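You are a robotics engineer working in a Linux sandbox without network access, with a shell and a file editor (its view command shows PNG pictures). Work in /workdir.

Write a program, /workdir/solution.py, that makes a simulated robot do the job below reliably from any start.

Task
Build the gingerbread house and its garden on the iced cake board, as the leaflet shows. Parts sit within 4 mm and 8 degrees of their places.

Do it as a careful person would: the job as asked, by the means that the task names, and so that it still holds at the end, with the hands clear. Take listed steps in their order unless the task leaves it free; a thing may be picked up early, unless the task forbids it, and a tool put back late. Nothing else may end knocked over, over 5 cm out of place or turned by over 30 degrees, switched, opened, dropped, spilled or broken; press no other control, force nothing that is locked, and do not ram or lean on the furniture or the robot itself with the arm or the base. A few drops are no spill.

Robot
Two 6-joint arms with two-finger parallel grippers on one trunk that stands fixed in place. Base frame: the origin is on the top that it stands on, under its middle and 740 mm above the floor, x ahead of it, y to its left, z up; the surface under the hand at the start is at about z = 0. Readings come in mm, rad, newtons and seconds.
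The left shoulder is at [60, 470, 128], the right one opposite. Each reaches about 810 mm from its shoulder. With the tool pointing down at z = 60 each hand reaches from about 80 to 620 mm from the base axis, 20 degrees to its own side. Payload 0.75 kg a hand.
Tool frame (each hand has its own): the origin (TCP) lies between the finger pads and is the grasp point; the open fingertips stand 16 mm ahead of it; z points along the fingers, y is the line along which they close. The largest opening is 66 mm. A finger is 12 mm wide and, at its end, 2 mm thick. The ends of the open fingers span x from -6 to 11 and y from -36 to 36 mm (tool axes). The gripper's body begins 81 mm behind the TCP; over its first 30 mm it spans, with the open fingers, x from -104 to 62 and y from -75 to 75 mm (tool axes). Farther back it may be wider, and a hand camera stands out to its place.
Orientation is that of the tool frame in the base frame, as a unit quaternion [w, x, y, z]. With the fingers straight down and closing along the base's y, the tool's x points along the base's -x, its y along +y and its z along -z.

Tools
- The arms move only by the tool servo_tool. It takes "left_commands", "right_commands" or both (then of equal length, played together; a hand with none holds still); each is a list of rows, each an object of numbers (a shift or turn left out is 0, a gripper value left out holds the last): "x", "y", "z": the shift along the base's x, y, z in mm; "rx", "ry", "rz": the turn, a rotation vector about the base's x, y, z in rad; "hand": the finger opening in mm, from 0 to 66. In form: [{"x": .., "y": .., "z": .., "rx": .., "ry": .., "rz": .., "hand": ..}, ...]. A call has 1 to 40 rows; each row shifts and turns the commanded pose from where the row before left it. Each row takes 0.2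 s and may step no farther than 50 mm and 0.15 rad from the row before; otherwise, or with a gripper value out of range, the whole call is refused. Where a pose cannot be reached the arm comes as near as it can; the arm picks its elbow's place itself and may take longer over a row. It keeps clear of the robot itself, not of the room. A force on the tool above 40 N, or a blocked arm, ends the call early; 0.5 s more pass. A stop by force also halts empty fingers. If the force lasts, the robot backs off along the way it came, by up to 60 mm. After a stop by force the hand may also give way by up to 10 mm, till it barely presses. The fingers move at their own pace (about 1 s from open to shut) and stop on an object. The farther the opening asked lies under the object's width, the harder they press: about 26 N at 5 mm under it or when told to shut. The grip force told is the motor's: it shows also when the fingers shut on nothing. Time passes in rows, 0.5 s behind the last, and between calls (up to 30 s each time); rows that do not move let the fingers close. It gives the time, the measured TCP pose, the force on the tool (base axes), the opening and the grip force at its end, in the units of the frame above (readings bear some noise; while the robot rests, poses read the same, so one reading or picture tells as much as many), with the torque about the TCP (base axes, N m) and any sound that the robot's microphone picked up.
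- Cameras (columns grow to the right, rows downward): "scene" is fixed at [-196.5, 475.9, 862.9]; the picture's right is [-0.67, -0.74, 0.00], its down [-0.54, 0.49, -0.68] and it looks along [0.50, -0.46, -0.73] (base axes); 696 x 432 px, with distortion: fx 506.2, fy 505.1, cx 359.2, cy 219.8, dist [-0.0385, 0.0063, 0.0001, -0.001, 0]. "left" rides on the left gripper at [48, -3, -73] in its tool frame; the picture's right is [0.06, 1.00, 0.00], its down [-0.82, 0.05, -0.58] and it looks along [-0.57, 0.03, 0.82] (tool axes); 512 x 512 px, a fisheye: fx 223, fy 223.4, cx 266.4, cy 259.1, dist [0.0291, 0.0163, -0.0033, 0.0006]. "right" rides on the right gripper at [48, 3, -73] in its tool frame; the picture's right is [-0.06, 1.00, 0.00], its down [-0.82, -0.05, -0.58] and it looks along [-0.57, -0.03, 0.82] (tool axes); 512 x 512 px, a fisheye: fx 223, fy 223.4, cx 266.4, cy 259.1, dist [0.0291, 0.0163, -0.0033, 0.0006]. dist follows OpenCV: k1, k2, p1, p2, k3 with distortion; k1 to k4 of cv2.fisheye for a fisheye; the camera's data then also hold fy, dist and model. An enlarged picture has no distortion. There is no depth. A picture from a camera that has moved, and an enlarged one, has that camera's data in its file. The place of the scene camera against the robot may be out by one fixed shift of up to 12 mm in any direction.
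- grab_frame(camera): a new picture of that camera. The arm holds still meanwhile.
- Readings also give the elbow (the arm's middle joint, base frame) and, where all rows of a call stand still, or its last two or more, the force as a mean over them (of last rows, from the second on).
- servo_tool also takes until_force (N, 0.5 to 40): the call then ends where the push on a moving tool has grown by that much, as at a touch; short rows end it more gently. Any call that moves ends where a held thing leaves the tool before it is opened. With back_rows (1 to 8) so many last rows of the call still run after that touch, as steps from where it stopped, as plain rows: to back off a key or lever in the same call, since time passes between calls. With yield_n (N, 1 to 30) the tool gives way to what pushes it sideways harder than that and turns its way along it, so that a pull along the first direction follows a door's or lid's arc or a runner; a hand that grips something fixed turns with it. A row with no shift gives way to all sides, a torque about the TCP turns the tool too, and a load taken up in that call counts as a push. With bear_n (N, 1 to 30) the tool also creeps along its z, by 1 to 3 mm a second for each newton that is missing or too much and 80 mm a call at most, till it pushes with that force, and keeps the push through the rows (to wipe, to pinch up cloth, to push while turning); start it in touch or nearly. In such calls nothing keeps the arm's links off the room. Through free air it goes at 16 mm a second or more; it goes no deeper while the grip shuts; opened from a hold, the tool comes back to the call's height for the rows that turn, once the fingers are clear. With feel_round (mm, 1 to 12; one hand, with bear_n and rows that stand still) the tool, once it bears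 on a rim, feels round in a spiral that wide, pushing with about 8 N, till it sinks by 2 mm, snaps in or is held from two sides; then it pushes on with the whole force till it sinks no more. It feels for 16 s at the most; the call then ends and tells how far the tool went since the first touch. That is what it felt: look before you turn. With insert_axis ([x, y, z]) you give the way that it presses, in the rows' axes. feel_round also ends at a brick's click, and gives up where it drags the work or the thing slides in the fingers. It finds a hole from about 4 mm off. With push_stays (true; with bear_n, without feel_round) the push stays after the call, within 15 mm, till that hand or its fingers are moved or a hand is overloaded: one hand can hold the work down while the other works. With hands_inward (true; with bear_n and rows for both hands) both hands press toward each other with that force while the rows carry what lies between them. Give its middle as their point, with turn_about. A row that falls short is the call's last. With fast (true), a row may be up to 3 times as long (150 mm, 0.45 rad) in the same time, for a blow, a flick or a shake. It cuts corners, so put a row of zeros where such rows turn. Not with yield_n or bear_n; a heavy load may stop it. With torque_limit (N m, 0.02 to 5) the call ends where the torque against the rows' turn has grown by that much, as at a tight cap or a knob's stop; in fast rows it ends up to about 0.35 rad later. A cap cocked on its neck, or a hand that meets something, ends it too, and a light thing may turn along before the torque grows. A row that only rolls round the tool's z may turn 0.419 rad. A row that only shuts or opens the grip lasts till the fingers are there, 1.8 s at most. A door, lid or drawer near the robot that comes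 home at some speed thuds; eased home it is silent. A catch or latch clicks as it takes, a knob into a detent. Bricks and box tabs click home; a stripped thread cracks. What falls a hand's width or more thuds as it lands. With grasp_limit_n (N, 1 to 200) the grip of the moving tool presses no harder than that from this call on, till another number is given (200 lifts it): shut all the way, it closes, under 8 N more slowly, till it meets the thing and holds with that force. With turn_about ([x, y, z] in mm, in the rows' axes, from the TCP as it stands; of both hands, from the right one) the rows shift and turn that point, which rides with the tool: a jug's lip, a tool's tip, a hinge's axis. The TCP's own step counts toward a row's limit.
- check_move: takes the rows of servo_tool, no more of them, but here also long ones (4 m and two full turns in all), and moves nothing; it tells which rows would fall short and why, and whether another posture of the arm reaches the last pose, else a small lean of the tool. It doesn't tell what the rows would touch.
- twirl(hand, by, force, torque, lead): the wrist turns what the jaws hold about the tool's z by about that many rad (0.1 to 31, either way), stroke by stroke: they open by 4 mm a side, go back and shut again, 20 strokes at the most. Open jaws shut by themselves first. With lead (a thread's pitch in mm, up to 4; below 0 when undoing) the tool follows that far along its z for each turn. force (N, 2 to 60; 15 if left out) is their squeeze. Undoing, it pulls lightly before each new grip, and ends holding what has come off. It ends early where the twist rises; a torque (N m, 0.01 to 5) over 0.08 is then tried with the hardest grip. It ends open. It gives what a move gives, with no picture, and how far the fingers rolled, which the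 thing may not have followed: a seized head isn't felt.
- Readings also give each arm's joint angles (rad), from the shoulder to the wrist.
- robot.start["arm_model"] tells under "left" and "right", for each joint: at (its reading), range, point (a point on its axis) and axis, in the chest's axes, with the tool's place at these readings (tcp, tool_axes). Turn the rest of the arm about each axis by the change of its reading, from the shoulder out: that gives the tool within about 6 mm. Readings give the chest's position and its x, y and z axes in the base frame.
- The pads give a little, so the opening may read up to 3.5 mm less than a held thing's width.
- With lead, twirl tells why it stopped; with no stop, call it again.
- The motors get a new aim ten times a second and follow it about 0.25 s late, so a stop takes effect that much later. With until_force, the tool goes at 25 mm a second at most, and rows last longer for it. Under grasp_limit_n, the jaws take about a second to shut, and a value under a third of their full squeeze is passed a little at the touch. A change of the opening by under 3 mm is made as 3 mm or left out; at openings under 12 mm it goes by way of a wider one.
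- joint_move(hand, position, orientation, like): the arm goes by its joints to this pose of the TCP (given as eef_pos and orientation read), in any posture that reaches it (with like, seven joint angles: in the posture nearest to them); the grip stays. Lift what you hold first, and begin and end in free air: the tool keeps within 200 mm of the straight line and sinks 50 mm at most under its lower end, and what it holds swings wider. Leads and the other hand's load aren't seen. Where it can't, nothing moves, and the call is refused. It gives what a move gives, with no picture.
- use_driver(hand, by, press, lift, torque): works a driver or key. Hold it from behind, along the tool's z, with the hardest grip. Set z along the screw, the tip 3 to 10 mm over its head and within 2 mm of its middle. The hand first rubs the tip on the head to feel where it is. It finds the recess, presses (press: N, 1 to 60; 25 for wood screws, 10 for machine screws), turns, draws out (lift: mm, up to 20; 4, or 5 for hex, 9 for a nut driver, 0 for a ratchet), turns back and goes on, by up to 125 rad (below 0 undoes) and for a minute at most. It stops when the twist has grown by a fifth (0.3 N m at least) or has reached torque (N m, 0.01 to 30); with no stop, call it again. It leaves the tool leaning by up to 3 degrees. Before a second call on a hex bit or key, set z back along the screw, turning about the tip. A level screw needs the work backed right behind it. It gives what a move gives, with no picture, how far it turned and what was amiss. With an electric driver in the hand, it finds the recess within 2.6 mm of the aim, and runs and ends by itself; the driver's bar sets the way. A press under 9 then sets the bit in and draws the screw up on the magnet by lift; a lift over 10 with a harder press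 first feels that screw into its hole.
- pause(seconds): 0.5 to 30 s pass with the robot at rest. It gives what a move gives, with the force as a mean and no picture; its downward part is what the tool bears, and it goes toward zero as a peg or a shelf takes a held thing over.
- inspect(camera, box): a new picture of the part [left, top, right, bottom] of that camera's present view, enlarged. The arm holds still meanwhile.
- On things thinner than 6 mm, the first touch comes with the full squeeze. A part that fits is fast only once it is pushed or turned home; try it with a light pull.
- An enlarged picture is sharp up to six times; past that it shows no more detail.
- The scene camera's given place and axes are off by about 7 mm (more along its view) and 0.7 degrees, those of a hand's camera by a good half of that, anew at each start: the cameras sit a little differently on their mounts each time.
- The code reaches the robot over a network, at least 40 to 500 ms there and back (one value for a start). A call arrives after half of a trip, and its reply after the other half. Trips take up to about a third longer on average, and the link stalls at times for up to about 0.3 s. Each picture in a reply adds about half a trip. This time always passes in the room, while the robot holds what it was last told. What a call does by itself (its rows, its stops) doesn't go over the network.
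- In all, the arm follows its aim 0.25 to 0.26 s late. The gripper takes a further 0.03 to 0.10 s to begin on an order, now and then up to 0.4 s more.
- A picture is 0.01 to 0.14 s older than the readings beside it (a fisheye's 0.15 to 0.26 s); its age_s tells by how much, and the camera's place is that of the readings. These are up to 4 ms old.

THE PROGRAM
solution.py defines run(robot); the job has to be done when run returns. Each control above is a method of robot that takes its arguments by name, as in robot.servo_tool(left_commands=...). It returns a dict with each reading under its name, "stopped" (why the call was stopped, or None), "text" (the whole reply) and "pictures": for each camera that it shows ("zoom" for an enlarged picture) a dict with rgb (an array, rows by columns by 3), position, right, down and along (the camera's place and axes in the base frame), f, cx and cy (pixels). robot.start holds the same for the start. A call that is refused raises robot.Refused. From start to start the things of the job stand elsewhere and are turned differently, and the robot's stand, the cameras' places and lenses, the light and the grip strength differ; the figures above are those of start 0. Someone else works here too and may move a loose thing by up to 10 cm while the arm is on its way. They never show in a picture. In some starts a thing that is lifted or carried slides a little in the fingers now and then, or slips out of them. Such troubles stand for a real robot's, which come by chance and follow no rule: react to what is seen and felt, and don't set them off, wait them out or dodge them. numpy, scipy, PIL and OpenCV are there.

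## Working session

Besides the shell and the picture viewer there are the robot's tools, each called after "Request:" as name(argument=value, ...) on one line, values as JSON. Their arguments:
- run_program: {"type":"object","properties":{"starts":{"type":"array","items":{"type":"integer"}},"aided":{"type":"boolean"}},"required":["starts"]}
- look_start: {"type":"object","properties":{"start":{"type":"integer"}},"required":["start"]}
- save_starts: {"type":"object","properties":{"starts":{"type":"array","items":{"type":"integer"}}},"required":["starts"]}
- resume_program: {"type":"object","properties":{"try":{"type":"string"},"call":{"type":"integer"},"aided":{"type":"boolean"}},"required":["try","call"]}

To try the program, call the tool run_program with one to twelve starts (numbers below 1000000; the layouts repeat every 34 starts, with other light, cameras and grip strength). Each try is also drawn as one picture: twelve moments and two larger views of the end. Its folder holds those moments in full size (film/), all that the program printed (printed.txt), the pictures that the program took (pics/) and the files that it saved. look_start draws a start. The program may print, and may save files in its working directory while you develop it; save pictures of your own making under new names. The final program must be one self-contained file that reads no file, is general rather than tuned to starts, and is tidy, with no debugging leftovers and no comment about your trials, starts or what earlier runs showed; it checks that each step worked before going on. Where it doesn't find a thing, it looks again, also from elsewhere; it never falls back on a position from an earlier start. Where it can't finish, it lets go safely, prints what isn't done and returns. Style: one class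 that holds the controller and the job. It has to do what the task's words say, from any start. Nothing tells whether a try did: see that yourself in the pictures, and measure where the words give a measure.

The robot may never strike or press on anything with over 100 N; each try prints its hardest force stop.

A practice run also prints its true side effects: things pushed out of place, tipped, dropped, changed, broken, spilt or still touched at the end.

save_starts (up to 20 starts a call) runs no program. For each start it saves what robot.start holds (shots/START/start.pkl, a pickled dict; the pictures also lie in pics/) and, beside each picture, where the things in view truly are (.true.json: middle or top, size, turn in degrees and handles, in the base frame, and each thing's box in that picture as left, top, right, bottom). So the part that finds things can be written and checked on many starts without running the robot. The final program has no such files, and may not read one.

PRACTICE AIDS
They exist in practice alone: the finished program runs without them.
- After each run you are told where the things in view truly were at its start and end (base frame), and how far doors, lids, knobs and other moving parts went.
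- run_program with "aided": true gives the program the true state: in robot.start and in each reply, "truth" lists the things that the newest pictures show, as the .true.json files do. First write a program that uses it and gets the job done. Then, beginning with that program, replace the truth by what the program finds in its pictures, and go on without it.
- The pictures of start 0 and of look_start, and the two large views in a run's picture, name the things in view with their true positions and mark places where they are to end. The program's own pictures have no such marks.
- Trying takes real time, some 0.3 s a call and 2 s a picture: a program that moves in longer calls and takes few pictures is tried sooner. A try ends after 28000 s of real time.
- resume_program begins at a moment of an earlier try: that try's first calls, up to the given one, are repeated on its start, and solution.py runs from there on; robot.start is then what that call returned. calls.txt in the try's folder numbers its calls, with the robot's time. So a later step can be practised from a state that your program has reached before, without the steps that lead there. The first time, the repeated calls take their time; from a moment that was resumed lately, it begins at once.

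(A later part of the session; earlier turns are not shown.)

```bash
cd /workdir; cat src/find.py src/kit.py
```

```text
from kit import *
from world import *

# ---------------------------------------------------------------- finding things anywhere on the table
# The space over the table is cut into cells. Each colour's hull tells how many pictures show that colour at a cell.

CELL, CORNER, CELLS = 3.0, np.array([30.0, -570.0, 0.0]), np.array([150, 380, 46])


TRACE = [] #DEV


def cue(view, colour):
    """A colour's likeness with the gaps that icing, stripes and gloss leave in it closed, but not those that show wood."""
    if ('cue', colour) not in view.masks:
        r, g, b = np.moveaxis(view.rgb + 6, -1, 0)
        mask = np.float32(ramp(likeness(view, colour) * (ramp(np.log(r / g), 0.12, 0.3) if colour == STRIPED else 1), 0.1, 0.5))
        size = {BLUE: 3, WHITE: 1, GINGER: 9, YELLOW: 9}.get(colour, 5)
        closed = cv2.morphologyEx(mask, cv2.MORPH_CLOSE, cv2.getStructuringElement(cv2.MORPH_ELLIPSE, (size, size)))
        if colour in (GINGER, COCOA):
            closed = cv2.dilate(closed, np.ones((5, 5))) * ramp(cv2.blur(np.log(g * g / r / b), (2, 2)), 0.12, 0.02)
        view.masks['cue', colour] = np.float32(np.maximum(mask, closed) * (1 - cue(view, RED) if colour == GINGER else 1))
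    return view.masks['cue', colour]


def fixed(view):
    """A hand camera's picture, taken to lie where it now is believed to, with the cells that it shows beside the fingers."""
    fingers = cv2.dilate(np.uint8(likeness(view, BLACK) > 0.3), np.ones((7, 7), np.uint8))
    rows, columns = np.indices(fingers.shape) - np.array([view.cy, view.cx])[:, None, None]
    clear = ((rows < -60) | (fingers == 0)) & (rows < 85) & (np.hypot(rows, columns) < 250)
    layer = np.indices((1, *CELLS[1:])).reshape(3, -1).T * CELL + CORNER + CELL / 2
    cells, pixels = [], []
    for k in range(CELLS[0]):
        local = carry(inverse(view.T), layer + [k * CELL, 0, 0]).astype(np.float32)
        reach = np.linalg.norm(local, axis=1)
        near = np.nonzero((reach < 480) & (local[:, 2] > 0.43 * reach))[0]
        at = project(view, local[near]).round().astype(np.int32).clip(0, 511) @ np.int32([1, 512])
        shown = clear.ravel()[at]
        cells.append(np.int32(near[shown] + k * len(layer)))
        pixels.append(at[shown])
    return pinned(view, clear=clear, cells=np.concatenate(cells), pixels=np.concatenate(pixels), masks={})


def covered(view, things):
    """Which pixels some things cover."""
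    picture = np.zeros((512, 512), np.uint8)
    for thing in things:
        for cloud in thing.body.clouds:
            local = carry(inverse(view.T) @ thing.T, cloud)
            if (local[:, 2] > 0.1 * np.linalg.norm(local, axis=1)).all():
                cv2.fillConvexPoly(picture, cv2.convexHull((16 * project(view, local)).astype(np.int32)), 1, shift=4)
    return picture


def explain(views, things):
    """Marks the pixels that show known things."""
    for view in views:
        view.known = cv2.dilate(covered(view, things), np.ones((5, 5), np.uint8)) > 0


def hull(views, colour):
    """For each cell, how far the pictures agree that it has a colour; those in which known things hide it count little."""
    shown, seen = np.zeros(CELLS.prod(), np.float32), np.full(CELLS.prod(), 0.5, np.float32)
    for view in views:
        shown[view.cells] += (cue(view, colour) * np.where(view.known, 0.15, 1)).ravel()[view.pixels]
        seen[view.cells] += np.where(view.known, 0.3, 1).ravel()[view.pixels]
    return (shown / seen).reshape(CELLS) ** 2


def template(body, colours, T, floor, count=90):
    """For each colour, weighted points within a body's pieces of it and just around them; the body rests at T, over floor."""
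    rng, marks = np.random.default_rng(0), {}
    for colour in colours:
        own = solid((colour, [cloud for cloud, each in zip(body.clouds, body.colours) if each == colour]))
        points = own.middle + (own.half + 9) * rng.uniform(-1, 1, (int(np.prod(own.half + 9) / 3), 3))
        points = points[carry(T, points)[:, 2] > floor]
        apart = distances(own, points, 9)
        within, around = points[apart < -0.5][:count], points[(apart > 4) & (apart < 8)][:count]
        weights = np.repeat([1 / max(len(within), 1), -0.7 / len(around)], [len(within), len(around)])
        marks[colour] = carry(T, np.r_[within, around]), np.float32(weights)
    return marks


def sweep(hulls, marks, levels, yaws, area):
    """For each yaw, how well and where in an area a template best matches the hulls; it may stand on several levels."""
    middle = next(iter(marks.values()))[0].mean(0) * [1, 1, 0]
    strides, spots = np.array([CELLS[1] * CELLS[2], CELLS[2], 1]), np.argwhere(area)
    for yaw in yaws:
        scores = 0
        for colour, (points, weights) in marks.items():
            steps = np.floor(carry(pose(CELL / 2, CELL / 2, 0, yaw), points - middle) / CELL).astype(int) @ strides
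            cells = (spots @ strides[:2])[:, None] + steps
            scores += np.array([hulls[colour].take(cells + int(level / CELL), mode='clip') @ weights for level in levels])
        level, spot = np.unravel_index(scores.argmax(), scores.shape)
        yield scores.max(), pose(*CORNER[:2] + (spots[spot] + 0.5) * CELL, levels[level], yaw) @ pose(*-middle)


def find_board(views, body):
    """Where the board's blue rails and sockets show best in some pictures."""
    explain(views, [])
    shares = cv2.GaussianBlur(hull(views, BLUE), (0, 0), 0.8)
    blue = cv2.GaussianBlur(shares[:, :, int((ICING + 8) / CELL)], (0, 0), 30)
    marks = template(body, [BLUE], np.eye(4), ICING + 4, 150)
    return max(sweep({BLUE: shares}, marks, [0], range(0, 360, 3), blue > 0.75 * blue.max()), key=lambda match: match[0])[1]


def upright_or_flat(hulls, sorts, area, count=8):
    """The likeliest parts that stand or lie in an area of the hulls, each sort and way of resting in its different turns."""
    found = []
    for sort in sorts:
        for k, rest in enumerate(sort.rests):
            holder = sort.holder if k == 0 else None
            sort.templates[k] = sort.templates.get(k) or template(sort.far, sort.colours, rest, 13 if holder else 1)
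            yaws = range(0, 360 // len(sort.twins) if k == 0 else 360, 5)
            scores, poses = zip(*sweep(hulls, sort.templates[k], [TRAY] if holder else range(0, 13, 3), yaws, area))
            for j in np.argsort(scores)[::-1]:
                if scores[j] >= max(scores[(j + step) % len(scores)] for step in range(-8, 9)):
                    found.append(Record(score=scores[j] * (1.2 if k == 0 else 1), sort=sort, T=poses[j] @ rest, holder=holder))
    return sorted(found, key=lambda guess: -guess.score)[:count]


def tumbled(hulls, sort, area, count=8):
    """The likeliest poses of a part that has come to lie any way round, at any height, in an area of the hulls."""
    rng, marks = np.random.default_rng(0), template(sort.far, sort.colours, pose(*-sort.centre), -np.inf)
    mass = (hulls[sort.colours[0]][area] ** 3).ravel() + 1e-9
    cells = np.argwhere(np.broadcast_to(area[..., None], CELLS))
    turns = Rotation.random(20000, random_state=0)
    places = mass @ (CORNER + CELL * (cells + 0.5)) / mass.sum() + rng.normal(size=(len(turns), 3)) * 7
    for size in (8, 6, 4, 3, 2, 1.5):
        axes = turns.as_matrix().transpose(0, 2, 1)
        scores = ((sort.far.corners - sort.centre) @ axes[..., 2].T + places[:, 2]).min(0).clip(None, 0) / 30
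        for colour, (points, weights) in marks.items():
            at = ((points @ axes + (places - CORNER)[:, None]) / CELL).astype(np.int32).clip(0, CELLS - 1)
            scores += hulls[colour][at[..., 0], at[..., 1], at[..., 2]] @ weights
        kept = np.zeros(0, int)
        for k in np.argsort(-scores)[:1500]:
            if len(kept) < 12 * size and (np.einsum('nij,ij->n', axes[kept], axes[k]) < 2.8).all():
                kept = np.r_[kept, k]
        found = [Record(score=scores[k], sort=sort, T=frame(places[k], axes[k].T) @ pose(*-sort.centre), holder=None) for k in kept]
        kept = np.repeat(kept, 60)
        jolts = size * rng.normal(size=(len(kept), 6)) * (np.arange(len(kept)) % 60 > 0)[:, None]
        turns, places = Rotation.from_rotvec(jolts[:, 3:] / 45) * turns[kept], places[kept] + jolts[:, :3] / 2
    return found[:count]


def bodies_of(guess):
    return [placed(body, guess.T) for body in (guess.sort.far, guess.holder) if body]


def fit_guess(views, guess, known):
    """Moves a guessed part to where its outline best fits the pictures."""
    trial, part = on_trial(guess.sort.far, guess.T, spread(3, 3, 2, 1.5, 1.5, 3) if guess.holder else spread(4, 4, 4, 4, 4, 6))
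    pairs = [(view, part, [part] + bodies_of(guess)[1:] + known) for view in views
             if np.linalg.norm(view.T[:3, 3] - part.T[:3, 3]) < 480 and covered(view, [part])[view.clear].any()]
    shift(trial, search(trial, pairs, 300)[0])
    return weigh_guess(views, guess, T=part.T)


def weigh_guess(views, guess, **changes):
    """A changed guess, with a count of how many more pixels it explains than it contradicts."""
    guess = changed(guess, gain=0.0, **changes)
    things = bodies_of(guess)
    for view in views:
        rows, columns = np.nonzero(covered(view, things[:1]) & view.clear & ~view.known)
        if len(rows) and np.linalg.norm(view.T[:3, 3] - guess.T[:3, 3]) < 480:
            colours = first_met(things, view.T[:3, 3], unproject(view, np.c_[columns, rows]) @ view.T[:3, :3].T)[1]
            for colour in guess.sort.colours:
                guess.gain += (cue(view, colour)[rows, columns][colours == colour] - 0.4).sum()
    return guess


def best_guess(views, hulls, sorts, area, known, astray):
    """The part, of one of the sorts, that best explains what the pictures show in an area."""
    def best_of(guesses):
        return max(guesses, key=lambda guess: guess.gain)

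    best = best_of(fit_guess(views, guess, known) for guess in upright_or_flat(hulls, sorts, area))
    others = tumbled(hulls, astray, area) if any(sort is astray for sort in sorts) else []
    if best.sort.body.half[0] < 20:
        others += [changed(best, T=pose(*best.T[:3, 3], yaw) @ pose(*-best.T[:3, 3]) @ best.T) for yaw in range(0, 180, 30)]
    others = [fit_guess(views, fit_guess(views, guess, known), known) for guess in others]
    best = best_of([changed(best, gain=best.gain * (1.1 if best.holder else 1))] + others)
    return best_of(weigh_guess(views, best, sort=sort, T=best.T @ pose(yaw=yaw)) for sort in sorts for yaw in (0, 180))


def find_parts(views, wanted, known, astray=None):
    """Looks for one part of each sort in the list wanted, beside known things; gives those found, with their poses.

    Parts of the sort astray may lie any way round."""
    found = []
    for colour in (GINGER, GREEN, COCOA, STRIPED, YELLOW):
        left = [sort for sort in wanted if sort.colours[0] == colour]
        places = np.moveaxis(np.indices(CELLS[:2]), 0, -1)
        open_places = np.ones(CELLS[:2], bool)
        for _ in range(len(left) + 4):
            if not left:
                break
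            explain(views, known)
            hulls = {each: hull(views, each) for each in {each for sort in left for each in sort.colours}}
            mass = cv2.GaussianBlur((hulls[colour] ** 2).sum(2), (0, 0), 3) * open_places
            apart = CELL * np.linalg.norm(places - np.unravel_index(mass.argmax(), mass.shape), axis=-1)
            sorts = list({id(sort): sort for sort in left}.values())
            best = best_guess(views, hulls, sorts, apart < max(sort.body.half.max() for sort in sorts), known, astray)
            TRACE.append((colour, mass.max(), CORNER[:2] + CELL * np.array(np.unravel_index(mass.argmax(), mass.shape)), best)) #DEV
            if best.score > 0.15 and best.gain > 60:
                found.append(best)
                known = known + bodies_of(best)
                del left[[sort is best.sort for sort in left].index(True)]
            else:
                open_places &= apart > 30
        for view in views:
            view.masks.clear()
    return found
from vision import *
from arm import *

# ---------------------------------------------------------------- the gripper

PINCH = np.array([3.2, 0.0, 10.0])
FINGERS = [solid((BLACK, [np.r_[block((-1.8, 8.2), (-0.1, 1.6), [15]), block((-18.3, 17), (4.5, 21.6), [-30])] * flip]),
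                 (OTHER, [np.r_[block((-18, 17), (5, 21), [-29]), block((-30, 31), (3, 27), (-41, -54)),
                                block((-21, 21), (4, 26), [-75])] * flip])) for flip in ([1, 1, 1], [1, -1, 1])]
PALM = solid((OTHER, [block((-24, 24), (-75, 75), (-75, -102)), block((24, 60), (-13, 13), (-72, -100)),
                      block((-104, -30), (-26, 26), (-91, -140)), block((-38, 38), (-38, 38), (-102, -240))]))
FOREARM_BODY = solid((OTHER, [block((-40, 300), (-42, 42), (-38, 38))]))
ROOM = placed(solid((OTHER, [block((-200, 700), (-700, 700), (-40, 0)), lathe([(62, 0), (62, 75)], sides=8),
                             np.r_[lathe([(34, 0)], 12, sides=8), lathe([(34, 700)], -112, sides=8)],
                             plate([(470, 0), (700, 0), (700, 420)], 800, -50),
                             block((-200, 700), (-640, -578), (0, 700))]
                     + [block(xs, (y - half, y + half), (0, top)) for y in (470, -470)
                        for xs, half, top in (((-60, 160), 105, 100), ((0, 120), 60, 300))])), np.eye(4))

# ---------------------------------------------------------------- the kit, in mm
# A biscuit's frame lies in the middle of its foot, with x along it and z up. A roof's frame lies under it.

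THICK, ICING, TRAY = 6.65, 14.0, 10.0
SOCKET = solid((OTHER, [lathe([(10, -TRAY), (10, 16)], sides=12)]))


def biscuits(*outlines):
    return [plate(outline, THICK) for outline in outlines]


def oblong(left, right, low, high):
    return [(left, low), (right, low), (right, high), (left, high)]


def gable_body(doorway):
    sides = biscuits(oblong(36, 44, 0, 30.2), [(44, 0), (58, 0), (58, 50), (50.9, 57.1), (44, 64)],
                     [(50.9, 57.1), (58.7, 63.5), (64.3, 57.7), (58, 50)])
    sides += biscuits(oblong(13, 36, 0, doorway)) if doorway else []
    middle = biscuits([(-36, doorway), (36, doorway), (36, 72), (0, 108), (-36, 72)])
    pane = plate(oblong(-9.5, 9.5, 57, 77) if doorway else oblong(-15, 15, 31, 62), THICK + 0.1)
    return solid((GINGER, mirrored(sides) + middle), (OTHER, [pane]))


def notched(half, height, notch, depth, flare):
    """A slab with two notches in its foot, where it crosses the gables."""
    inner, outer = 40 - notch, 40 + notch
    ends = biscuits([(outer + flare[0], 0), (half, 0), (half, depth), (outer, depth), (outer, flare[1])])
    middle = [(side * x, z) for x, z in ((inner - flare[0], 0), (inner, flare[1]), (inner, depth)) for side in (1, -1)]
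    return mirrored(ends) + biscuits(middle, oblong(-half, half, depth, height))


def tree_body(split):
    sides = biscuits([(4.2, 0), (26.7, 0), (14.6, 24.2), (4.2, 24.2)],
                     [(4.2, 24.2), (21.6, 24.2), (9.5, 47.2), (4.2, 47.2)])
    if split:
        sides += biscuits([(4.2, 47.2), (15.6, 47.2), (6.9, 61.6), (4.2, 61.6)])
        return solid((GREEN, mirrored(sides) + biscuits(oblong(-4.2, 4.2, 0, 31.6))))
    top = biscuits(oblong(-4.2, 4.2, 32.7, 47.2), [(-15.6, 47.2), (15.6, 47.2), (0, 73)])
    return solid((GREEN, mirrored(sides) + top))


def cane_body():
    """Fourteen stripes up the stem and ten round the hook, white and red by turns."""
    def stripe(T, length):
        return carry(T, lathe([(3.9, -length / 2), (3.9, length / 2)], sides=12))

    stripes = [stripe(pose(z=z), 4) for z in range(2, 56, 4)]
    stripes += [stripe(pose(11, 0, 56, pitch=angle) @ pose(-10.83), 3.82) for angle in range(10, 200, 20)]
    return solid((RED, stripes[1::2]), (OTHER, stripes[::2]))


def board_body():
    def rail(x, y, yaw, offset, length):
        profile = [(0, 0), (4.25, 0), (4.25, 11.35), (3.75, 11.7), (1.5, 11.7), (0, 9.5)]
        return carry(pose(x, y, ICING, yaw) @ pose(offset), plate(profile, length))

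    def rails(x, y, yaw, length):
        return [rail(x, y, yaw + side, 4.23, length) for side in (90, -90)]

    def stops(x, y, yaw, offset):
        return [rail(x, y, yaw + side, offset, 8.8) for side in (0, 180)]

    blue = rails(0, 85, 0, 61) + stops(0, 85, 0, 59.2) + stops(0, 5, 0, 59.2)
    blue += rails(-21, -25, 90, 16.7) + stops(-21, -25, 90, 13.1) + [lathe([(9, ICING), (9, ICING + 16.1)], 92, -40)]
    blue += mirrored(rails(24, 5, 0, 13) + rails(80, -98, 0, 46.9) + stops(80, -98, 0, 33.2)
                     + rails(102, 34.5, 90, 11.5) + rails(102, 65.5, 90, 11.5) + stops(102, 50, 90, 28.1)
                     + [lathe([(10.5, ICING), (10.5, ICING + 16.2)], 26, -98)])
    path = [lathe([(7.15, ICING - 1), (7.15, ICING + 0.5)], x, -26 - 19 * k)
            for k, x in enumerate((-0.85, 4.35, 8.9, 5.7, -0.2))]
    return solid((BLUE, blue), (COCOA, path), (WHITE, [block((-138, 138), (-118, 118), (0, 10.5)),
                                                       block((-134, 134), (-114, 114), (1, ICING))]))


def across(points, yaws, width, cost=0.0, roll=0.0, eye=-np.inf, spare=14.0, within=np.eye(4)):
    """Lines along which the fingers may close: through points of the frame within, along its y turned by each yaw.

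    The fingers open by spare more than the width, and the hand's camera has to be higher than eye."""
    return [Record(T=within @ pose(*point, yaw, roll=roll), width=width, opening=min(width + spare, 66.0), cost=cost, eye=eye)
            for point in points for yaw in yaws]


def rim_to_rim(spots, width, cost, upright=False, **more):
    """Lines across a flat part at spots (x, z), along its x or upright; those near its faces serve when it lies flat."""
    return [line for y in (0, 3.4, -3.4)
            for line in across([(x, y, z) for x, z in spots], [0 if upright else 90], width, cost + abs(y), 90 * upright, **more)]


def faces(body, step, to_biscuit=np.eye(4), cost=0.0):
    """Lines through a biscuit's faces, a little within its rim."""
    grid = block(np.arange(-9, 10) * step, [0], np.arange(1, 110, step))
    ring = carry(pose(roll=90), lathe([(1, 0)], sides=12))
    covered = [(distances(body, carry(to_biscuit, (grid[:, None] + radius * ring).reshape(-1, 3)), 1) < 0)
               .reshape(len(grid), -1).mean(1) for radius in (2.0, 5.5, 16.0)]
    return [across([point], [0], 7.0, cost + 4 * (1 - share), within=to_biscuit)[0]
            for point, core, share, wide in zip(grid, *covered) if core == 1 and share > 0.55 and wide < 1]


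def rack(length):
    return solid((OTHER, [block((-length / 2, length / 2), (-8.5, 8.5), (-TRAY, 12))]))


def kind(body, lines, rests, holder=None, twin=True, far=None):
    """A sort of part: its body, where it can be pinched, how it can lie, what holds it upright, how it looks from afar."""
    size = np.prod(body.highs - body.lows, axis=1)
    rests = [pose(z=-carry(T, body.corners)[:, 2].min()) @ T for T in rests]
    colours = [colour for colour in dict.fromkeys((far or body).colours) if colour != OTHER]
    return Record(body=body, far=far or body, colours=colours, lines=lines, rests=rests, holder=holder, grasps=None, templates={},
                  centre=size @ body.middles / size.sum(), twins=[pose(), pose(yaw=180)] if twin else [pose()],
                  flip=pose(*2 * body.middle, pitch=180) if twin else pose(yaw=180))


def make_kinds():
    flat = [pose(), pose(roll=90)]
    roof_frame = pose(0, -41.7, THICK / 2, roll=-90)
    window, doorway, pointed, split = gable_body(0), gable_body(47.8), tree_body(False), tree_body(True)
    wall = solid((GINGER, notched(57.8, 59.5, 4.23, 30.5, (2, 1.5))))
    slab = (GINGER, [carry(roof_frame, piece) for piece in notched(57.6, 83.4, 4.83, 13.9, (1.9, 3.7))])
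    roof = solid(slab, (RED, [lathe([(8.6, THICK), (8.6, 16.4), (6.55, 22.8)], sides=14)]))
    fence = solid((GINGER, biscuits(*[[(x, 0), (x + 16, 0), (x + 16, 25.5), (x + 8, 33.4), (x, 25.5)]
                                      for x in (-32, -16, 0, 16)])))
    arch = [(11.85 * np.cos(a), 31.2 + 12.15 * np.sin(a)) for a in np.linspace(0, np.pi, 9)]
    door = solid((COCOA, biscuits([(-11.85, 0), (11.85, 0)] + arch)))
    disc = lathe([(12.55, -3.4), (13.9, -2), (13.9, 2), (12.55, 3.4)], sides=24)
    lollipop = solid((YELLOW, [carry(pose(z=53.2, roll=90), disc)]), (WHITE, [lathe([(2.5, 0), (2.5, 40)], sides=10)]))
    chimney = solid((COCOA, mirrored([plate([(0, 13.2), (13.1, 0), (15.7, 0), (15.7, 34), (0, 34)], 21.6)])),
                    (WHITE, [block((-16.35, 16.35), (-11.35, 11.35), (34, 36.9))]))
    prongs = rim_to_rim([(51, 42), (-51, 42)], 14, 3, spare=5)
    boughs = rim_to_rim([(0, 25)], 43, 3) + rim_to_rim([(0, 48)], 31, 4)
    legs = rim_to_rim([(35.5, 24), (-35.5, 24)], 45, 3)
    cane, round_about = cane_body(), range(0, 180, 30)
    gumdrop = across([(0, 0, 14)], round_about, 17.4, eye=55) + across([(0, 0, 16.5)], round_about, 17.4, 1, eye=55)
    eaves = rim_to_rim([(51.2, 6), (-51.2, 6)], 12.8, 6, spare=6, within=roof_frame)
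    return {
        'window gable': kind(window, faces(window, 7) + prongs, flat, rack(62)),
        'doorway gable': kind(doorway, faces(doorway, 7) + prongs + legs, flat, rack(62)),
        'wall': kind(wall, faces(wall, 6.5) + rim_to_rim([(0, 30), (22, 30), (-22, 30)], 60, 3, True), flat, rack(62)),
        'door': kind(door, faces(door, 5) + rim_to_rim([(0, 15), (0, 26)], 24, 2), flat, rack(17)),
        'roof': kind(roof, gumdrop + eaves + faces(solid(slab), 12.5, roof_frame @ pose(z=6), 3),
                     [pose(), pose(roll=158), pose(roll=202)], twin=False),
        'chimney': kind(chimney, across([(0, 0, 24)], [0], 22) + across([(0, 0, 24)], [90], 32, 0.5)
                        + across([(9, 0, 16), (-9, 0, 16)], [0], 22, 1), flat + [pose(pitch=90), pose(roll=180)]),
        'split-top tree': kind(split, faces(split, 4.5) + boughs, flat, rack(40)),
        'pointed tree': kind(pointed, faces(pointed, 4.5) + boughs, flat, rack(40)),
        'fence': kind(fence, faces(fence, 4) + rim_to_rim([(8, 17), (-8, 17)], 34, 3, True), flat, rack(47)),
        'lollipop': kind(lollipop, across([(0, 0, 53), (0, 0, 58)], [0], 7) + rim_to_rim([(0, 53)], 28, 2)
                         + across([(0, 0, 28)], round_about, 5, 2), [pose(), pose(roll=89)], SOCKET),
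        'cane': kind(cane, across([(3.3, 0, 63.7), (11.1, 0, 67), (0, 0, 55)], [0], 8) + rim_to_rim([(0, 22), (0, 38)], 8, 2)
                     + across([(0, 0, 30), (0, 0, 45)], round_about, 8, 1.5), flat + [pose(roll=-90)], SOCKET,
                     twin=False, far=solid((STRIPED, cane.clouds)))}


def step(name, place, depth, lean=0.0):
    """A step of the leaflet: a part goes to a place on the board; it first touches depth before that.

    It comes from straight above, or from a way that leans by so many degrees toward the board's x."""
    return Record(name=name, place=place, depth=depth, up=pose(pitch=lean)[:3, 2])


LEAFLET = ([step('window gable', pose(0, 85, ICING), 11.7), step('doorway gable', pose(0, 5, ICING), 11.7)]
           + [step('wall', pose(x, 45, ICING, 90), 72.0) for x in (40, -40)]
           + [step('door', pose(-21, -25, ICING, 90), 11.7)]
           + [step('roof', pose(31.1 * s, 45, ICING + 77.1, 90 * s, roll=45), 14.2, -34 * s) for s in (1, -1)]
           + [step('chimney', pose(0, 67, ICING + 104.7), 8.0)]
           + [step('split-top tree', pose(x, 50, ICING, 90), 11.7) for x in (102, -102)]
           + [step('pointed tree', pose(x, 50, ICING), 61.8) for x in (102, -102)]
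           + [step('fence', pose(x, -98, ICING), 11.7) for x in (80, -80)]
           + [step('lollipop', pose(92, -40, ICING), 16.2)]
           + [step('cane', pose(26 * s, -98, ICING, 90 - 90 * s), 16.2) for s in (1, -1)])
```

```bash
cd /workdir; cat src/plan.py; cat dev/devjob.py dev/main1.py dev/drops.py dev/surveys.py dev/fake.py
```

```text
from kit import *

# ---------------------------------------------------------------- choosing grasps

UP = np.array([0, 0, 1.0])
OTHER_HAND = {'left': 'right', 'right': 'left'}
STAND_OFF, HAND_OVER_COST = 40.0, 3.0
FINGER_POINTS = np.vstack([block((-1.8, 3.2, 8.2), [0.7], [15]), block((-5, 2, 10), (1, 5), [6]),
                           block((-11, 13), [7], [-10]), block((-30, 31), [15], [-45])])
GROUND = solid((OTHER, [block((-150, 150), (-150, 150), (-10, 0))]))


def hand_at(T, width):
    """The gripper's bodies at the tool pose T."""
    return [placed(body, T @ frame((0, y, 0), np.eye(3))) for body, y in zip(FINGERS + [PALM], (width / 2, -width / 2, 0))]


def raised(T, height, up=UP):
    return frame(height * up, np.eye(3)) @ T


def backed(T, length):
    return T @ frame((0, 0, -length), np.eye(3))


def stand_off(T, width, things):
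    """How far a hand has to draw back from the tool pose T to be well clear of things."""
    return next((back for back in (STAND_OFF, 52, 64) if clearance(hand_at(backed(T, back), width), things, 13, 13) >= 13), 76)


def grasps(sort):
    """All tool poses, in the frame of a sort of part, at which the fingers can close on it, with their costs."""
    if sort.grasps is None:
        turns = np.array([pose(pitch=a) @ pose(yaw=b) @ pose(*-PINCH) for a in range(0, 360, 15) for b in (0, 180)])
        T = np.array([line.T @ turns for line in sort.lines]).reshape(-1, 4, 4)
        lines = [line for line in sort.lines for _ in turns]
        steps = np.arange(0, 40, 2.0)
        behind = (T[:, None] @ np.c_[PINCH - steps[:, None] * [0, 0, 1], np.ones(len(steps))][..., None])[..., :3, 0]
        depth = ((distances(sort.body, behind.reshape(-1, 3), 1) < 0).reshape(len(T), -1) * steps).max(1)
        extra, eye = (depth - 14).clip(0) / 8 + (8 - depth).clip(0) / 4, (T @ (48, 0, -73, 1))[:, 2]
        sort.grasps = [changed(line, T=T[k], cost=line.cost + extra[k], fits=None) for k, line in enumerate(lines)
                       if depth[k] <= 22 and eye[k] > line.eye]
    return sort.grasps


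def fits(sort, grasp):
    """Whether the hand gets round the part, and shuts on it, without meeting it anywhere else."""
    if grasp.fits is None:
        part = [placed(sort.body, np.eye(4))]
        stages = [(0, grasp.width + 2)] + [(back, grasp.opening) for back in (0, 15)]
        grasp.fits = all(clearance(hand_at(backed(grasp.T, back), width), part, 1, 0.7) >= 0.7 for back, width in stages)
    return grasp.fits


def strain(sort, part, tools, postures):
    """The cost of holding a part with the tool poses: by their tilt, the part's leverage, the joints' limits and the stretch."""
    lever = (tools @ np.r_[PINCH, 1] - part @ np.r_[sort.centre, 1])[..., :2]
    room = np.min([leeway(q) for q in postures], axis=0)
    tilt = np.degrees(np.arccos(np.clip(-tools[..., 2, 2], -1, 1)))
    cost = (tilt / 40) ** 2 + np.hypot(1, np.linalg.norm(lever, axis=-1) / 10) - 1 + ((8 - room).clip(0) / 5) ** 2
    return np.where(room > 1, cost + ((52 - np.degrees(postures[0][..., 2])).clip(0) / 8) ** 2, np.inf)


def crowding(room):
    return np.where(room >= 1.5, (8 - room) ** 2 / 14, np.inf)


def station(sort, part, rise, things, joints, choices, cost):
    """A pose at which a part is taken or left along the straight way rise, with each hand's costs there.

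    How near the hand comes to other things is at first judged by a few points of its fingers."""
    tools = part @ np.array([grasp.T for grasp in choices])
    ways = (tools, raised(tools, 1, rise), backed(tools, STAND_OFF))
    costs = {hand: cost + strain(sort, part, tools, [joints(hand, T) for T in ways]) for hand in SIDE}
    live = np.nonzero(np.isfinite(np.minimum(*costs.values())))[0]
    spans = np.array([(0, choices[k].opening / 2, 0) for k in live]).reshape(-1, 1, 3)
    points = np.concatenate([(FINGER_POINTS + spans) * [1, side, 1] for side in (1, -1)], 1)
    points = (points @ tools[live, :3, :3].transpose(0, 2, 1) + tools[live, None, :3, 3]).reshape(-1, 3)
    room = np.full(len(choices), 8.0)
    for thing in things:
        apart = distances(thing.body, carry(inverse(thing.T), points), 8).reshape(len(live), 2 * len(FINGER_POINTS))
        room[live] = np.minimum(room[live], apart.min(1))
    costs = {hand: costs[hand] + crowding(room) for hand in SIDE}
    return Record(sort=sort, part=part, rise=rise, things=things, choices=choices, costs=costs, room=room, checked=set())


def check_station(place, k):
    """Puts right a station's costs by how near the whole hand comes to other things; gives what that adds."""
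    if k in place.checked:
        return 0.0
    grasp, room = place.choices[k], place.room[k]
    T = place.part @ grasp.T
    stages = [(backed(T, back), grasp.opening) for back in (0, 15, STAND_OFF)]
    stages += [(raised(T, share, place.rise), grasp.width) for share in (1 / 3, 2 / 3, 1)]
    for T, width in stages:
        room = clearance(hand_at(T, width), place.things, room, 1.5) if room >= 1.5 else room
    more = crowding(room) - crowding(place.room[k]) if room >= 1.5 and fits(place.sort, grasp) else np.inf
    place.checked.add(k)
    for costs in place.costs.values():
        costs[k] += more
    return more


MID_AIR = np.array([pose(270, 0, 275, yaw, roll=roll) @ pose(pitch=pitch) for yaw in range(0, 360, 20)
                    for roll in (0, 45, 90, -45, -90) for pitch in range(0, 360, 20)])
HAND_BALLS = np.array([(3, 0, 11, 7), (0, 0, -12, 13), (0, 0, -48, 29), (42, 0, -86, 16), (-67, 0, -115, 32)])


def meeting(sort, giver, given, taken, things, joints):
    """The cost and the part's pose for a hand-over from the giver's grasp to the other hand's."""
    room = 10.0
    for back in (0, 15):
        for a, b in ((given, taken), (taken, given)):
            room = clearance(hand_at(backed(a.T, back), a.opening), hand_at(b.T, b.width), room, 4)
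            if room < 4:
                return np.inf, None
    poses = MID_AIR @ frame(-(given.T[:3, 3] + taken.T[:3, 3]) / 2, np.eye(3))
    poses = poses[np.argsort(-SIDE[giver] * (poses @ (given.T[:, 2] - taken.T[:, 2]))[:, 1])[:400]]
    pairs = ((giver, given), (OTHER_HAND[giver], taken))
    costs = sum(strain(sort, poses, poses @ grasp.T, [joints(hand, backed(poses @ grasp.T, back)) for back in (0, 60)])
                for hand, grasp in pairs) / 2
    for k in np.argsort(costs)[:4]:
        bodies = [body for _, grasp in pairs for body in hand_at(poses[k] @ grasp.T, grasp.opening)]
        if np.isfinite(costs[k]) and clearance(bodies + [placed(sort.body, poses[k])], things, 20, 20) >= 20:
            return HAND_OVER_COST + costs[k] + (10 - room) ** 2 / 16, poses[k]
    return np.inf, None


def hand_over_bounds(tools):
    """For each two grasps, about the least that a hand-over between them costs."""
    balls = (tools @ np.c_[HAND_BALLS[:, :3], np.ones(len(HAND_BALLS))].T)[:, :3].transpose(2, 0, 1)
    room = np.full((len(tools), len(tools)), 10.0)
    for a, first in zip(balls, HAND_BALLS[:, 3]):
        for b, second in zip(balls, HAND_BALLS[:, 3]):
            room = np.minimum(room, cdist(a, b) - first - second)
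    facing = tools[:, :3, 2] @ tools[:, :3, 2].T
    return np.where((room > 2) & (facing < 0.4), HAND_OVER_COST + 1.5 - facing + (10 - room) ** 2 / 16, np.inf)


def plan_route(sort, source, goals, things, joints, held=None, shunned=()):
    """The cheapest way of a part from its source, or from the (hand, grasp) that holds it, to one of the goals.

    The source is (pose, rise), goals are (pose, rise, cost); grasps like the shunned ones cost more. Gives the legs, each with a hand,
    its grasp and the part's pose at its end, which is a hand-over in mid-air on all but the last; none if there is no way.
    The graph of grasps begins with hopeful costs; those on its best path are worked out till that path holds."""
    choices = grasps(sort) + ([held[1]] if held else [])
    places = [station(sort, T, rise, things, joints, choices, cost) for T, rise, cost in goals]
    ground = placed(GROUND, pose(*source[0][:2, 3], carry(source[0], sort.body.corners)[:, 2].min()))
    start = station(sort, *source, things + [ground], joints, choices, 0)
    own, swaps, met = np.array([grasp.cost for grasp in choices]), None, {}
    tools = np.array([grasp.T for grasp in choices])
    for T in shunned:
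        own += 1.5 * (((tools * T)[:, :3, :3].sum((1, 2)) > 2.85) & (np.linalg.norm((tools - T)[:, :3, 3], axis=1) < 14))
    if held:
        start.costs = {hand: np.r_[np.full(len(own) - 1, np.inf), 0 if hand == held[0] else np.inf] for hand in SIDE}
        start.checked = {len(own) - 1}
    best, route = np.inf, []
    for patience in np.arange(0, 8, 0.01):
        paths = []
        for hand in SIDE:
            reached, trail = start.costs[hand] + own, []
            while len(trail) < 4:
                ends = reached + np.array([place.costs[hand] for place in places])
                paths.append((ends.min(), hand, *np.unravel_index(ends.argmin(), ends.shape), trail))
                live = np.nonzero(reached + HAND_OVER_COST + 2 < min(path[0] for path in paths))[0]
                if not len(live):
                    break
                swaps = swaps or dict(zip(SIDE, np.tile(hand_over_bounds(tools), (2, 1, 1))))
                steps = reached[live, None] + swaps[hand][live]
                reached, trail, hand = steps.min(0) + own, trail + [live[steps.argmin(0)]], OTHER_HAND[hand]
        bound, hand, goal, k, trail = min(paths, key=lambda path: path[0])
        if best <= bound + patience:
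            break
        legs = [Record(hand=hand, k=k, end=places[goal].part)]
        for earlier in trail[::-1]:
            legs.insert(0, Record(hand=OTHER_HAND[legs[0].hand], k=earlier[legs[0].k]))
        cost = bound + check_station(start, legs[0].k) + check_station(places[goal], k)
        for leg in legs[1:]:
            own[leg.k] += 0 if fits(sort, choices[leg.k]) else np.inf
            cost += 0 if np.isfinite(own[leg.k]) else np.inf
        for leg, later in zip(legs, legs[1:]):
            key = (leg.hand, leg.k, later.k)
            if key not in met and np.isfinite(cost):
                more, met[key] = meeting(sort, leg.hand, choices[leg.k], choices[later.k], things, joints)
                cost, swaps[leg.hand][key[1:]] = cost + more - swaps[leg.hand][key[1:]], more
            leg.end = met.get(key)
        if cost < best:
            best, route = cost, [Record(hand=leg.hand, grasp=choices[leg.k], end=leg.end, cost=cost) for leg in legs]
    return route


# ---------------------------------------------------------------- ways through the air, and places to look from

JOINT_LEVERS = np.array([650.0, 650.0, 500.0, 260.0, 300.0, 130.0])
REST = {hand: backward(hand, pose(330, -385 * side, 265) @ DOWN) for hand, side in SIDE.items()}


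def lifted(q, height):
    """A posture in which the shoulder alone has raised the tool by about height."""
    return q - [0, height / 550, 0, 0, 0, 0]


def find_way(hand, start, end, bodies, things, margin, detours=0):
    """Postures from start to end between which bodies(q), the arm and its load, keep clear of things; or None.

    Beside the usual ways over the top it may try so many more postures near either end."""
    def room(q):
        return clearance(bodies(q), things, 40.0)

    def passable(a, b):
        length, done = np.linalg.norm((b - a) * JOINT_LEVERS), 0.0
        while done < length:
            q = a + (b - a) * done / length
            need = min(margin, *(least + 0.1 * np.linalg.norm((q - tip) * JOINT_LEVERS) for tip, least, _ in tips))
            spare = room(q) - need
            if spare < 0 or leeway(q) < min(0, *(slack - 0.5 for _, _, slack in tips)):
                return False
            done += spare + max(need, 0) / 2 + 2
        return True

    tips = [(q, room(q) - 1.5, leeway(q)) for q in (start, end)]
    nodes = [start, end, REST[hand], lifted(REST[hand], 90)]
    for q in (start, end):
        nodes += [lifted(q, height) for height in (40, 90, 160, 240)]
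        nodes += [backward(hand, move(forward(hand, q), 60)) for move in (backed, raised)]
        nodes += [np.r_[lifted(q, 160)[:3], REST[hand][3:5], q[5]], np.r_[REST[hand][:3], q[3:]]]
        nodes += [np.r_[q[0], -0.05, elbow, q[3:]] for elbow in (1.5, 1.9)]
        nodes += list(lifted(q, 30) + np.random.default_rng(0).normal(size=(detours, 6)) * 35 / JOINT_LEVERS)
    lengths = cdist(nodes * JOINT_LEVERS, nodes * JOINT_LEVERS) + 40
    good = set()
    while True:
        total, before = dijkstra(lengths, indices=0, return_predecessors=True)
        if not np.isfinite(total[1]):
            return None
        path = [1]
        while path[0] != 0:
            path.insert(0, before[path[0]])
        for a, b in sorted(set(zip(path, path[1:])) - good):
            if not passable(nodes[a], nodes[b]):
                lengths[a, b] = lengths[b, a] = np.inf
                break
            good.add((a, b))
        else:
            return [nodes[k] for k in path[1:]]


def sighting(eye, target, mount, slants):
    """Tool poses whose camera lies at eye and sees the target beside the fingers, slant degrees off their way."""
    way = target - eye
    facing = pose(*eye, np.degrees(np.arctan2(way[1], way[0])), np.degrees(np.arccos(unit(way)[2])))
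    return np.array([facing @ pose(yaw=spin) @ pose(pitch=slant) @ pose(*-mount[:3, 3])
                     for slant in slants for spin in range(0, 360, 30)])


def vantage_points(marks, things, other=None):
    """Places around some marks, best first by how near and unhidden they are, and by what they add to another hand's view."""
    centre = marks.mean(0)
    ways = np.array([pose(yaw=around, pitch=-up)[:3, 0] for up in (15, 28, 42, 58, 75) for around in range(0, 360, 15)])
    free = np.array([first_met(things, mark, ways)[0] for mark in marks])
    worth = np.where(ways[:, 2] < 0.3, 0.8, 1.0)
    if other:
        worth *= 0.1 + np.linalg.norm(np.cross(ways, unit(other.camera.T[:3, 3] - centre)), axis=1) ** 2
        worth *= 0.6 + 0.4 * np.abs(ways @ other.tool.T[:3, 1])
    places = [((free[:, k] > reach).mean() ** 2 * share / np.sqrt(reach), k, reach)
              for k, share in enumerate(worth) for reach in (170, 220, 280, 350)]
    return [centre + ways[k] * reach for score, k, reach in sorted(places, reverse=True) if score > 0.002]
import pickle,time,traceback,os
NAMES={'gingerbread wall':'wall','gingerbread roof':'roof','split-top tree biscuit':'split-top tree','pointed tree biscuit':'pointed tree','gingerbread fence':'fence','candy cane':'cane','chocolate door biscuit':'door'}
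class Count:
    def __init__(s,robot): s.r=robot; s.start=robot.start; s.Refused=robot.Refused; s.n=0; s.pics=0; s.last=robot.start; s.truth=robot.start.get('truth'); s.rows=[]
    def __getattr__(s,n):
        def f(**k):
            r=getattr(s.r,n)(**k); s.n+=1; s.pics+=bool(r.get('pictures')); s.last=r
            if r.get('pictures'): s.truth=r.get('truth')
            s.rows.append((n,k,{a:(b if a!='pictures' else {c:{x:y for x,y in p.items() if x!='rgb'} for c,p in (b or {}).items()}) for a,b in r.items() if a!='text'}))
            return r
        return f
LOG=open('log.txt','w'); T0=time.time()
import faulthandler,signal
def watchdog(seconds):
    faulthandler.dump_traceback_later(seconds+30,exit=True,file=LOG)
    def ring(*a): raise KeyboardInterrupt('watchdog')
    try: signal.signal(signal.SIGALRM,ring); signal.alarm(seconds)
    except ValueError: pass
np.set_printoptions(precision=2,suppress=True,linewidth=200,legacy='1.25')
def say(self,*a):
    if a[0]=='text':
        a=[l for l in a[1] if l.strip()]
        if not a: return
    print('[%d %ds]'%(self.robot.n,time.time()-T0),*a,file=LOG,flush=True)
def name_of(self,t): return getattr(t,'name','board' if t is self.board else 'finger')
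def versus(self,thing):
    """belief minus truth of a part's middle, both taken against the board"""
    tr=self.robot.truth or []; b=[t for t in tr if 'board' in t['name']]
    if b: self.true_board=b[0]
    if not hasattr(thing,'sort') or not hasattr(self,'true_board'): return ''
    B=pose(*self.true_board['centre'][:2],0,self.true_board['yaw']); me=carry(inverse(self.board.T)@thing.T,thing.body.middle)
    c=[(carry(inverse(B),t['centre']),t) for t in tr if NAMES.get(t['name'],t['name'])==thing.name]
    if not c: return ''
    p,t=min(c,key=lambda x:np.linalg.norm(x[0]-me))
    return 'err %s %.1f'%((me-p).round(1),(heading(inverse(self.board.T)@thing.T)-t['yaw']+self.true_board['yaw']+90)%180-90)
def seen(self,views,thing,quality,lines,before):
    g=gap(before,thing.T); 
    self.say('  see',''.join(v.hand.name[0] for v in views),name_of(self,thing),'q%.2f'%quality,['%d/%d %.2f'%(l.found.sum(),len(l.found),np.median(np.abs(l.offsets[l.found])) if l.found.any() else 9) for l in lines],'moved',g[:3].round(1),np.degrees(g[3:]).round(1),versus(self,thing))
    for v in views:
        if getattr(v,'im',None) is None: v.im=np.ascontiguousarray(v.raw[:,:,::-1])
        ls=[l for l in lines if l.view is v] or [outline(v,thing,self.in_sight(v.hand))]
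        for l in ls:
            if not len(l.points): continue
            for k,p in enumerate(in_picture(l)[0]):
                ok=hasattr(l,'found') and l.found[k]
                cv2.circle(v.im,tuple(np.round(p*16).astype(int)),14,(0,220,0) if ok else (255,0,255) if lines else (0,0,255),-1,cv2.LINE_AA,4)
        cv2.imwrite('v%04d%s.jpg'%(v.n,v.hand.name[0]),v.im)
Builder.say=say; Builder.seen=seen
def trace(self): LOG.write(''.join(traceback.format_exc().splitlines(True)[-9:]))
def dump_survey(self,views,guessed):
    self.say('SURVEY',len(views),'views',len(guessed),'found')
    pickle.dump(dict(views=[dict(raw=v.raw,read=v.read,T=v.T,model=v.model,f=v.f,fy=v.fy,cx=v.cx,cy=v.cy,dist=v.dist,tint=v.hand.tint) for v in views],
        things=[(t.name,t.T,t.found) for t in [self.board]+self.parts],found=[([n for n,k in self.kinds.items() if k is g.sort][0],g.T) for g in guessed]),open('survey%d.pkl'%self.robot.n,'wb'))
Builder.trace=trace; Builder.dump_survey=dump_survey
_way=Builder.way_to
def way_to(self,hand,q,m=14.,d=0):
    w=_way(self,hand,q,m,d)
    if w is None:
        ob=self.obstacles(hand); self.say('NOWAY',m,hand.name,np.degrees(hand.aim).round(),np.degrees(q).round(),[(round(float(leeway(x))),round(clearance(self.bodies(hand,x),ob,40),1)) for x in (hand.aim,q)])
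        pickle.dump(dict(hand=hand.name,a=hand.aim,b=q,things=[placed(t.body,t.T) for t in ob],off=hand.arm.local,width=hand.width,load=hand.load and placed(hand.load.body,hand.load.local)),open('noway%d.pkl'%self.robot.n,'wb'))
    return w
Builder.way_to=way_to

import io
def known_of(b):
    K={id(b.robot):('robot',),id(ROOM):('g','ROOM'),id(UNSEEN):('g','UNSEEN'),id(PALM):('g','PALM'),id(b.kinds):('kinds',),id(b.board.body):('board',),id(FINGERS[0]):('f',0),id(FINGERS[1]):('f',1)}
    for n,k in b.kinds.items(): K[id(k)]=('sort',n); K[id(k.body)]=('body',n); K[id(k.holder)]=('holder',n)
    K.pop(id(None),None)
    for v in b.belief.views:
        for a in ('raw','rgb','masks','im'):
            if hasattr(v,a): K[id(getattr(v,a))]=('none',)
    for t in b.belief.nodes: K[id(t.rates)]=('none',)
    return K
def snap(b,name):
    K=known_of(b)
    class P(pickle.Pickler):
        def persistent_id(s,o): return K.get(id(o))
    os.makedirs('snap',exist_ok=True)
    with open('snap/%s.pkl'%name,'wb') as f: P(f).dump(dict(b.__dict__))
_pic=Builder.picture
def picture(self,hand,points=None):
    v=_pic(self,hand,points); v.n=self.robot.n; v.tint=white_of(v.raw) if hand.tint is None else hand.tint; snap(self,'%04d'%v.n); return v
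Builder.picture=picture
def run(robot):
    watchdog(LIMIT); pickle.dump(dict(robot.start),open('start.pkl','wb')); robot=Count(robot); b=Builder(robot)
    if ONLY: Builder.do_steps=lambda s:all([s.part_at(x) or s.attempt(x.name,s.put,x) for x in LEAFLET if x.name in ONLY])
    try: b.build()
    except BaseException as e:
        traceback.print_exc(file=LOG); print('FAILED',repr(e))
    import resource
    print(sum(p.goal is not None for p in b.parts),'placed',robot.n,'calls',robot.pics,'pics',round(time.time()-T0),'s',resource.getrusage(0).ru_maxrss//1024,'MB'); LOG.flush(); signal.alarm(0); pickle.dump(robot.rows,open('rows.pkl','wb'))
LIMIT=4000
ONLY=None
# dev only: opens the fingers once on chosen parts, to practise finding fallen parts
GROUPS=[('window gable','doorway gable','wall','roof','chimney'),('door','split-top tree','pointed tree'),('fence','lollipop','cane')]
_put=Builder.put; _drive=Builder.drive; _lift=Builder.lift; _build=Builder.build
DROP=Record(mode=None,done=set(),rng=None,lifted=False)
def build(self):
    M={102: [309.4, -340.0, 237.3, 290.4, -3.8, 212.9], 103: [296.3, -194.5, 305.7, 351.3, 48.9, 212.3], 104: [315.8, -274.4, 319.2, 352.8, 34.9, 212.2], 105: [367.8, -317.7, 276.3, 353.5, 29.2, 211.4], 106: [302.2, -289.7, 333.5, 353.9, 27.7, 212.9], 107: [388.8, -320.1, 257.7, 347.9, 69.7, 242.8]}; n=min(M,key=lambda k:np.abs(np.r_[self.robot.start['right_eef_pos'],self.robot.start['left_eef_pos']]-M[k]).sum())
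    DROP.rng=np.random.default_rng(n); g=GROUPS[n%3]; DROP.n=n; self.say('GROUP',n,g)
    Builder.do_steps=lambda s:all([s.part_at(x) or s.attempt(x.name,s.put,x) for x in LEAFLET if x.name in g])
    Builder.look_over=lambda s:None
    return _build(self)
def put(self,step):
    k=[x is step for x in LEAFLET].index(True)
    if k not in DROP.done:
        DROP.done.add(k); DROP.lifted=False
        DROP.mode=None if k in ((0,2,5),(1,3,6))[DROP.n%2] else DROP.rng.choice(['lift','early','early','late'])
    return _put(self,step)
def drop(self,hand):
    self.say('DROP',hand.load.name,DROP.mode,hand.load.T[:3,3].round()); DROP.mode=None
    self.robot.servo_tool(**{hand.name+'_commands':[{'hand':min(hand.width+10.,66.)},{'x':0.},{'x':0.}]})
    r=self.robot.servo_tool(**{hand.name+'_commands':[{'hand':0.},{'x':0.}]},grasp_limit_n=GRIP_FORCE); self.note(r,hand)
    self.say('after drop',hand.width,r['text'].count('thud'))
    for each in self.hands.values(): each.command,each.aim=None,each.arm.q
    raise RuntimeError('induced drop')
def lift(self,hand):
    _lift(self,hand); DROP.lifted=True
    if DROP.mode=='lift': drop(self,hand)
def drive(self,hand,postures):
    if DROP.lifted and hand.load and len(postures)>6 and DROP.mode in('early','late'):
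        if DROP.mode=='early': _drive(self,hand,postures[:4]); drop(self,hand)
        elif self.tool_at(hand,postures[-1])[2,3]<215 and np.linalg.norm(self.tool_at(hand,postures[-1])[:2,3]-self.board.T[:2,3])<190:
            _drive(self,hand,postures[:-3]); drop(self,hand)
    _drive(self,hand,postures)
Builder.build=build; Builder.put=put; Builder.lift=lift; Builder.drive=drive
"""surveys.py pkl... : find_parts again, errors against the truth (true parts matched by name and distance)"""
from sv import *
from find import *
import re
K=make_kinds(); nm={id(v):k for k,v in K.items()}
NAMES={'gingerbread wall':'wall','gingerbread roof':'roof','split-top tree biscuit':'split-top tree','pointed tree biscuit':'pointed tree','gingerbread fence':'fence','candy cane':'cane','chocolate door biscuit':'door'}
for a in sys.argv[1:]:
    D=pickle.load(open(a,'rb')); n=int(re.search(r'survey(\d+)',a)[1]); d=os.path.dirname(a)
    rows=pickle.load(open(d+'/rows.pkl','rb')); tr={}
    for r in rows[max(0,n-70):n]:
        for t in r[2].get('truth') or []: tr[(t['name'],*np.round(np.array(t['centre'])/20))]=t
    V=[fixed(view(d)) for d in D['views']]
    known=[placed(board_body() if k=='board' else K[k].body,T) for k,T,f in D['things'] if f]
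    t=time.time(); want=[K[k] for k,T,f in D['things'] if not f]; F=find_parts(V,want,known); out=[]
    for g in F:
        name=nm[id(g.sort)]; me=carry(g.T,g.sort.body.middle); c=[t for t in tr.values() if NAMES.get(t['name'],t['name'])==name]
        if c:
            t_=min(c,key=lambda t:np.linalg.norm(me-t['centre'])); per=360/len(g.sort.twins)
            e=np.linalg.norm(me-t_['centre']); y=(heading(g.T)-t_['yaw']+90)%180-90
            if e>7 or abs(y)>8 or name in('chimney',): out.append('%s %.0fmm %.0fdeg up%.2f g%d'%(name,e,y,g.T[2,2],g.gain))
        else: out.append('%s ? %s yaw%.0f up%.2f g%d'%(name,me.round(),heading(g.T),g.T[2,2],g.gain))
    print(a.split('/')[-2][-2:],n,'%d/%d %.0fs'%(len(F),len(want),time.time()-t),'; '.join(out),flush=True)
"""kinematic stand-in robot, no pictures of worth: only to catch hangs and crashes"""
import sys,pickle,signal,faulthandler,os
sys.path[:0]=['/workdir']
W='/workdir/tmp/fake'+sys.argv[1]; os.makedirs(W,exist_ok=True); os.chdir(W)
faulthandler.dump_traceback_later(int(sys.argv[2]),exit=True)
import solution as S, numpy as np, json
from solution import *
s=int(sys.argv[1]); st=pickle.load(open(f'/workdir/shots/{s}/start.pkl','rb')); tr={}
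for c in ('scene','left','right'):
    d=json.load(open(f'/workdir/shots/{s}/pics/000_{c}.true.json'))
    for t in (d if isinstance(d,list) else d['things']): tr[(t['name'],tuple(t['centre']))]=t
st['truth']=list(tr.values())
FR=float(sys.argv[3]) if len(sys.argv)>3 else 1.0
class R:
    Refused=EOFError; start=st
    def __init__(s): s.T={h:read_pose(st,h) for h in SIDE}; s.w={h:66. for h in SIDE}; s.M={h:inverse(s.T[h])@as_view(st['pictures'][h]).read for h in SIDE}
    def rub(s,h):
        if not hasattr(s,'q'): s.q={k:backward(k,read_pose(st,k)) for k in SIDE}
        c=backward(h,s.T[h]); a,b=friction_lag(h,c,1/.8*FR),friction_lag(h,c,-1/.8*FR); s.q[h]=np.clip(s.q[h],c+a,c+b)
    def real(s,h): s.rub(h); return forward(h,s.q[h])
    def reply(s):
        r={'stopped':None,'text':'','left_ft_force':0,'right_ft_force':0}
        for h in SIDE:
            x,y,z,w=Rotation.from_matrix(s.real(h)[:3,:3]).as_quat(); r.update({h+'_eef_pos':s.real(h)[:3,3],h+'_orientation':[w,x,y,z],h+'_width':s.w[h]})
        return r
    def joint_move(s,hand,position,orientation,like): s.T[hand]=read_pose({'a_eef_pos':position,'a_orientation':orientation},'a'); return s.reply()
    def servo_tool(s,**k):
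        for h in SIDE:
            for row in k.get(h+'_commands',[]): s.T[h]=nudged(s.T[h],np.array([row.get(a,0) for a in ROW_KEYS],float)); s.rub(h); s.w[h]=row.get('hand',s.w[h]) or S.LASTW[0]
        return s.reply()
    def grab_frame(s,camera,box=None):
        C=s.real(camera)@s.M[camera]; p=dict(st['pictures'][camera],position=C[:3,3],right=C[:3,0],down=C[:3,1],along=C[:3,2]); return {'pictures':{camera:p,'zoom':p},'stopped':None}
    inspect=grab_frame
S.snap=lambda *a:None; S.lead=lambda *a:(0,0); S.watchdog=lambda s:None; S.Builder.dump_survey=lambda *a:None
S.LASTW=[6]; _rf=S.Builder.reach_for
def rf(self,hand,part,grasp): S.LASTW[0]=grasp.width; return _rf(self,hand,part,grasp)
S.Builder.reach_for=rf
def measure(self,views,*things,least=0.4): return 0.9
S.Builder.measure=measure; S.white_in=lambda *a:np.ones(3)
tb=[t for t in st['truth'] if 'board' in t['name']][0]
S.find_board=lambda v,b:pose(*tb['centre'][:2],0,tb['yaw'])
def fp(views,wanted,known,astray=None):
    out=[]; wanted=list(wanted); byname={}
    for t in st['truth']+[dict(name='chimney',centre=[150,-200,0],yaw=20),dict(name='lollipop',centre=[285,-394,0],yaw=90)]:
        n=NAMES.get(t['name'],t['name']); k=S.KINDS.get(n)
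        if k is not None and any(k is w for w in wanted):
            del wanted[[k is w for w in wanted].index(True)]
            T=pose(*t['centre'][:2],0 if n=='chimney' else 10 if n!='roof' else max(0,t['centre'][2]-12),t['yaw'])
            out.append(Record(sort=k,T=T@pose(-11) if n=='cane' else T,holder=k.holder,score=1,gain=1))
    return out
S.find_parts=fp; S.KINDS=make_kinds(); S.make_kinds=lambda:S.KINDS
S.fixed=lambda v:v
S.run(R())
```

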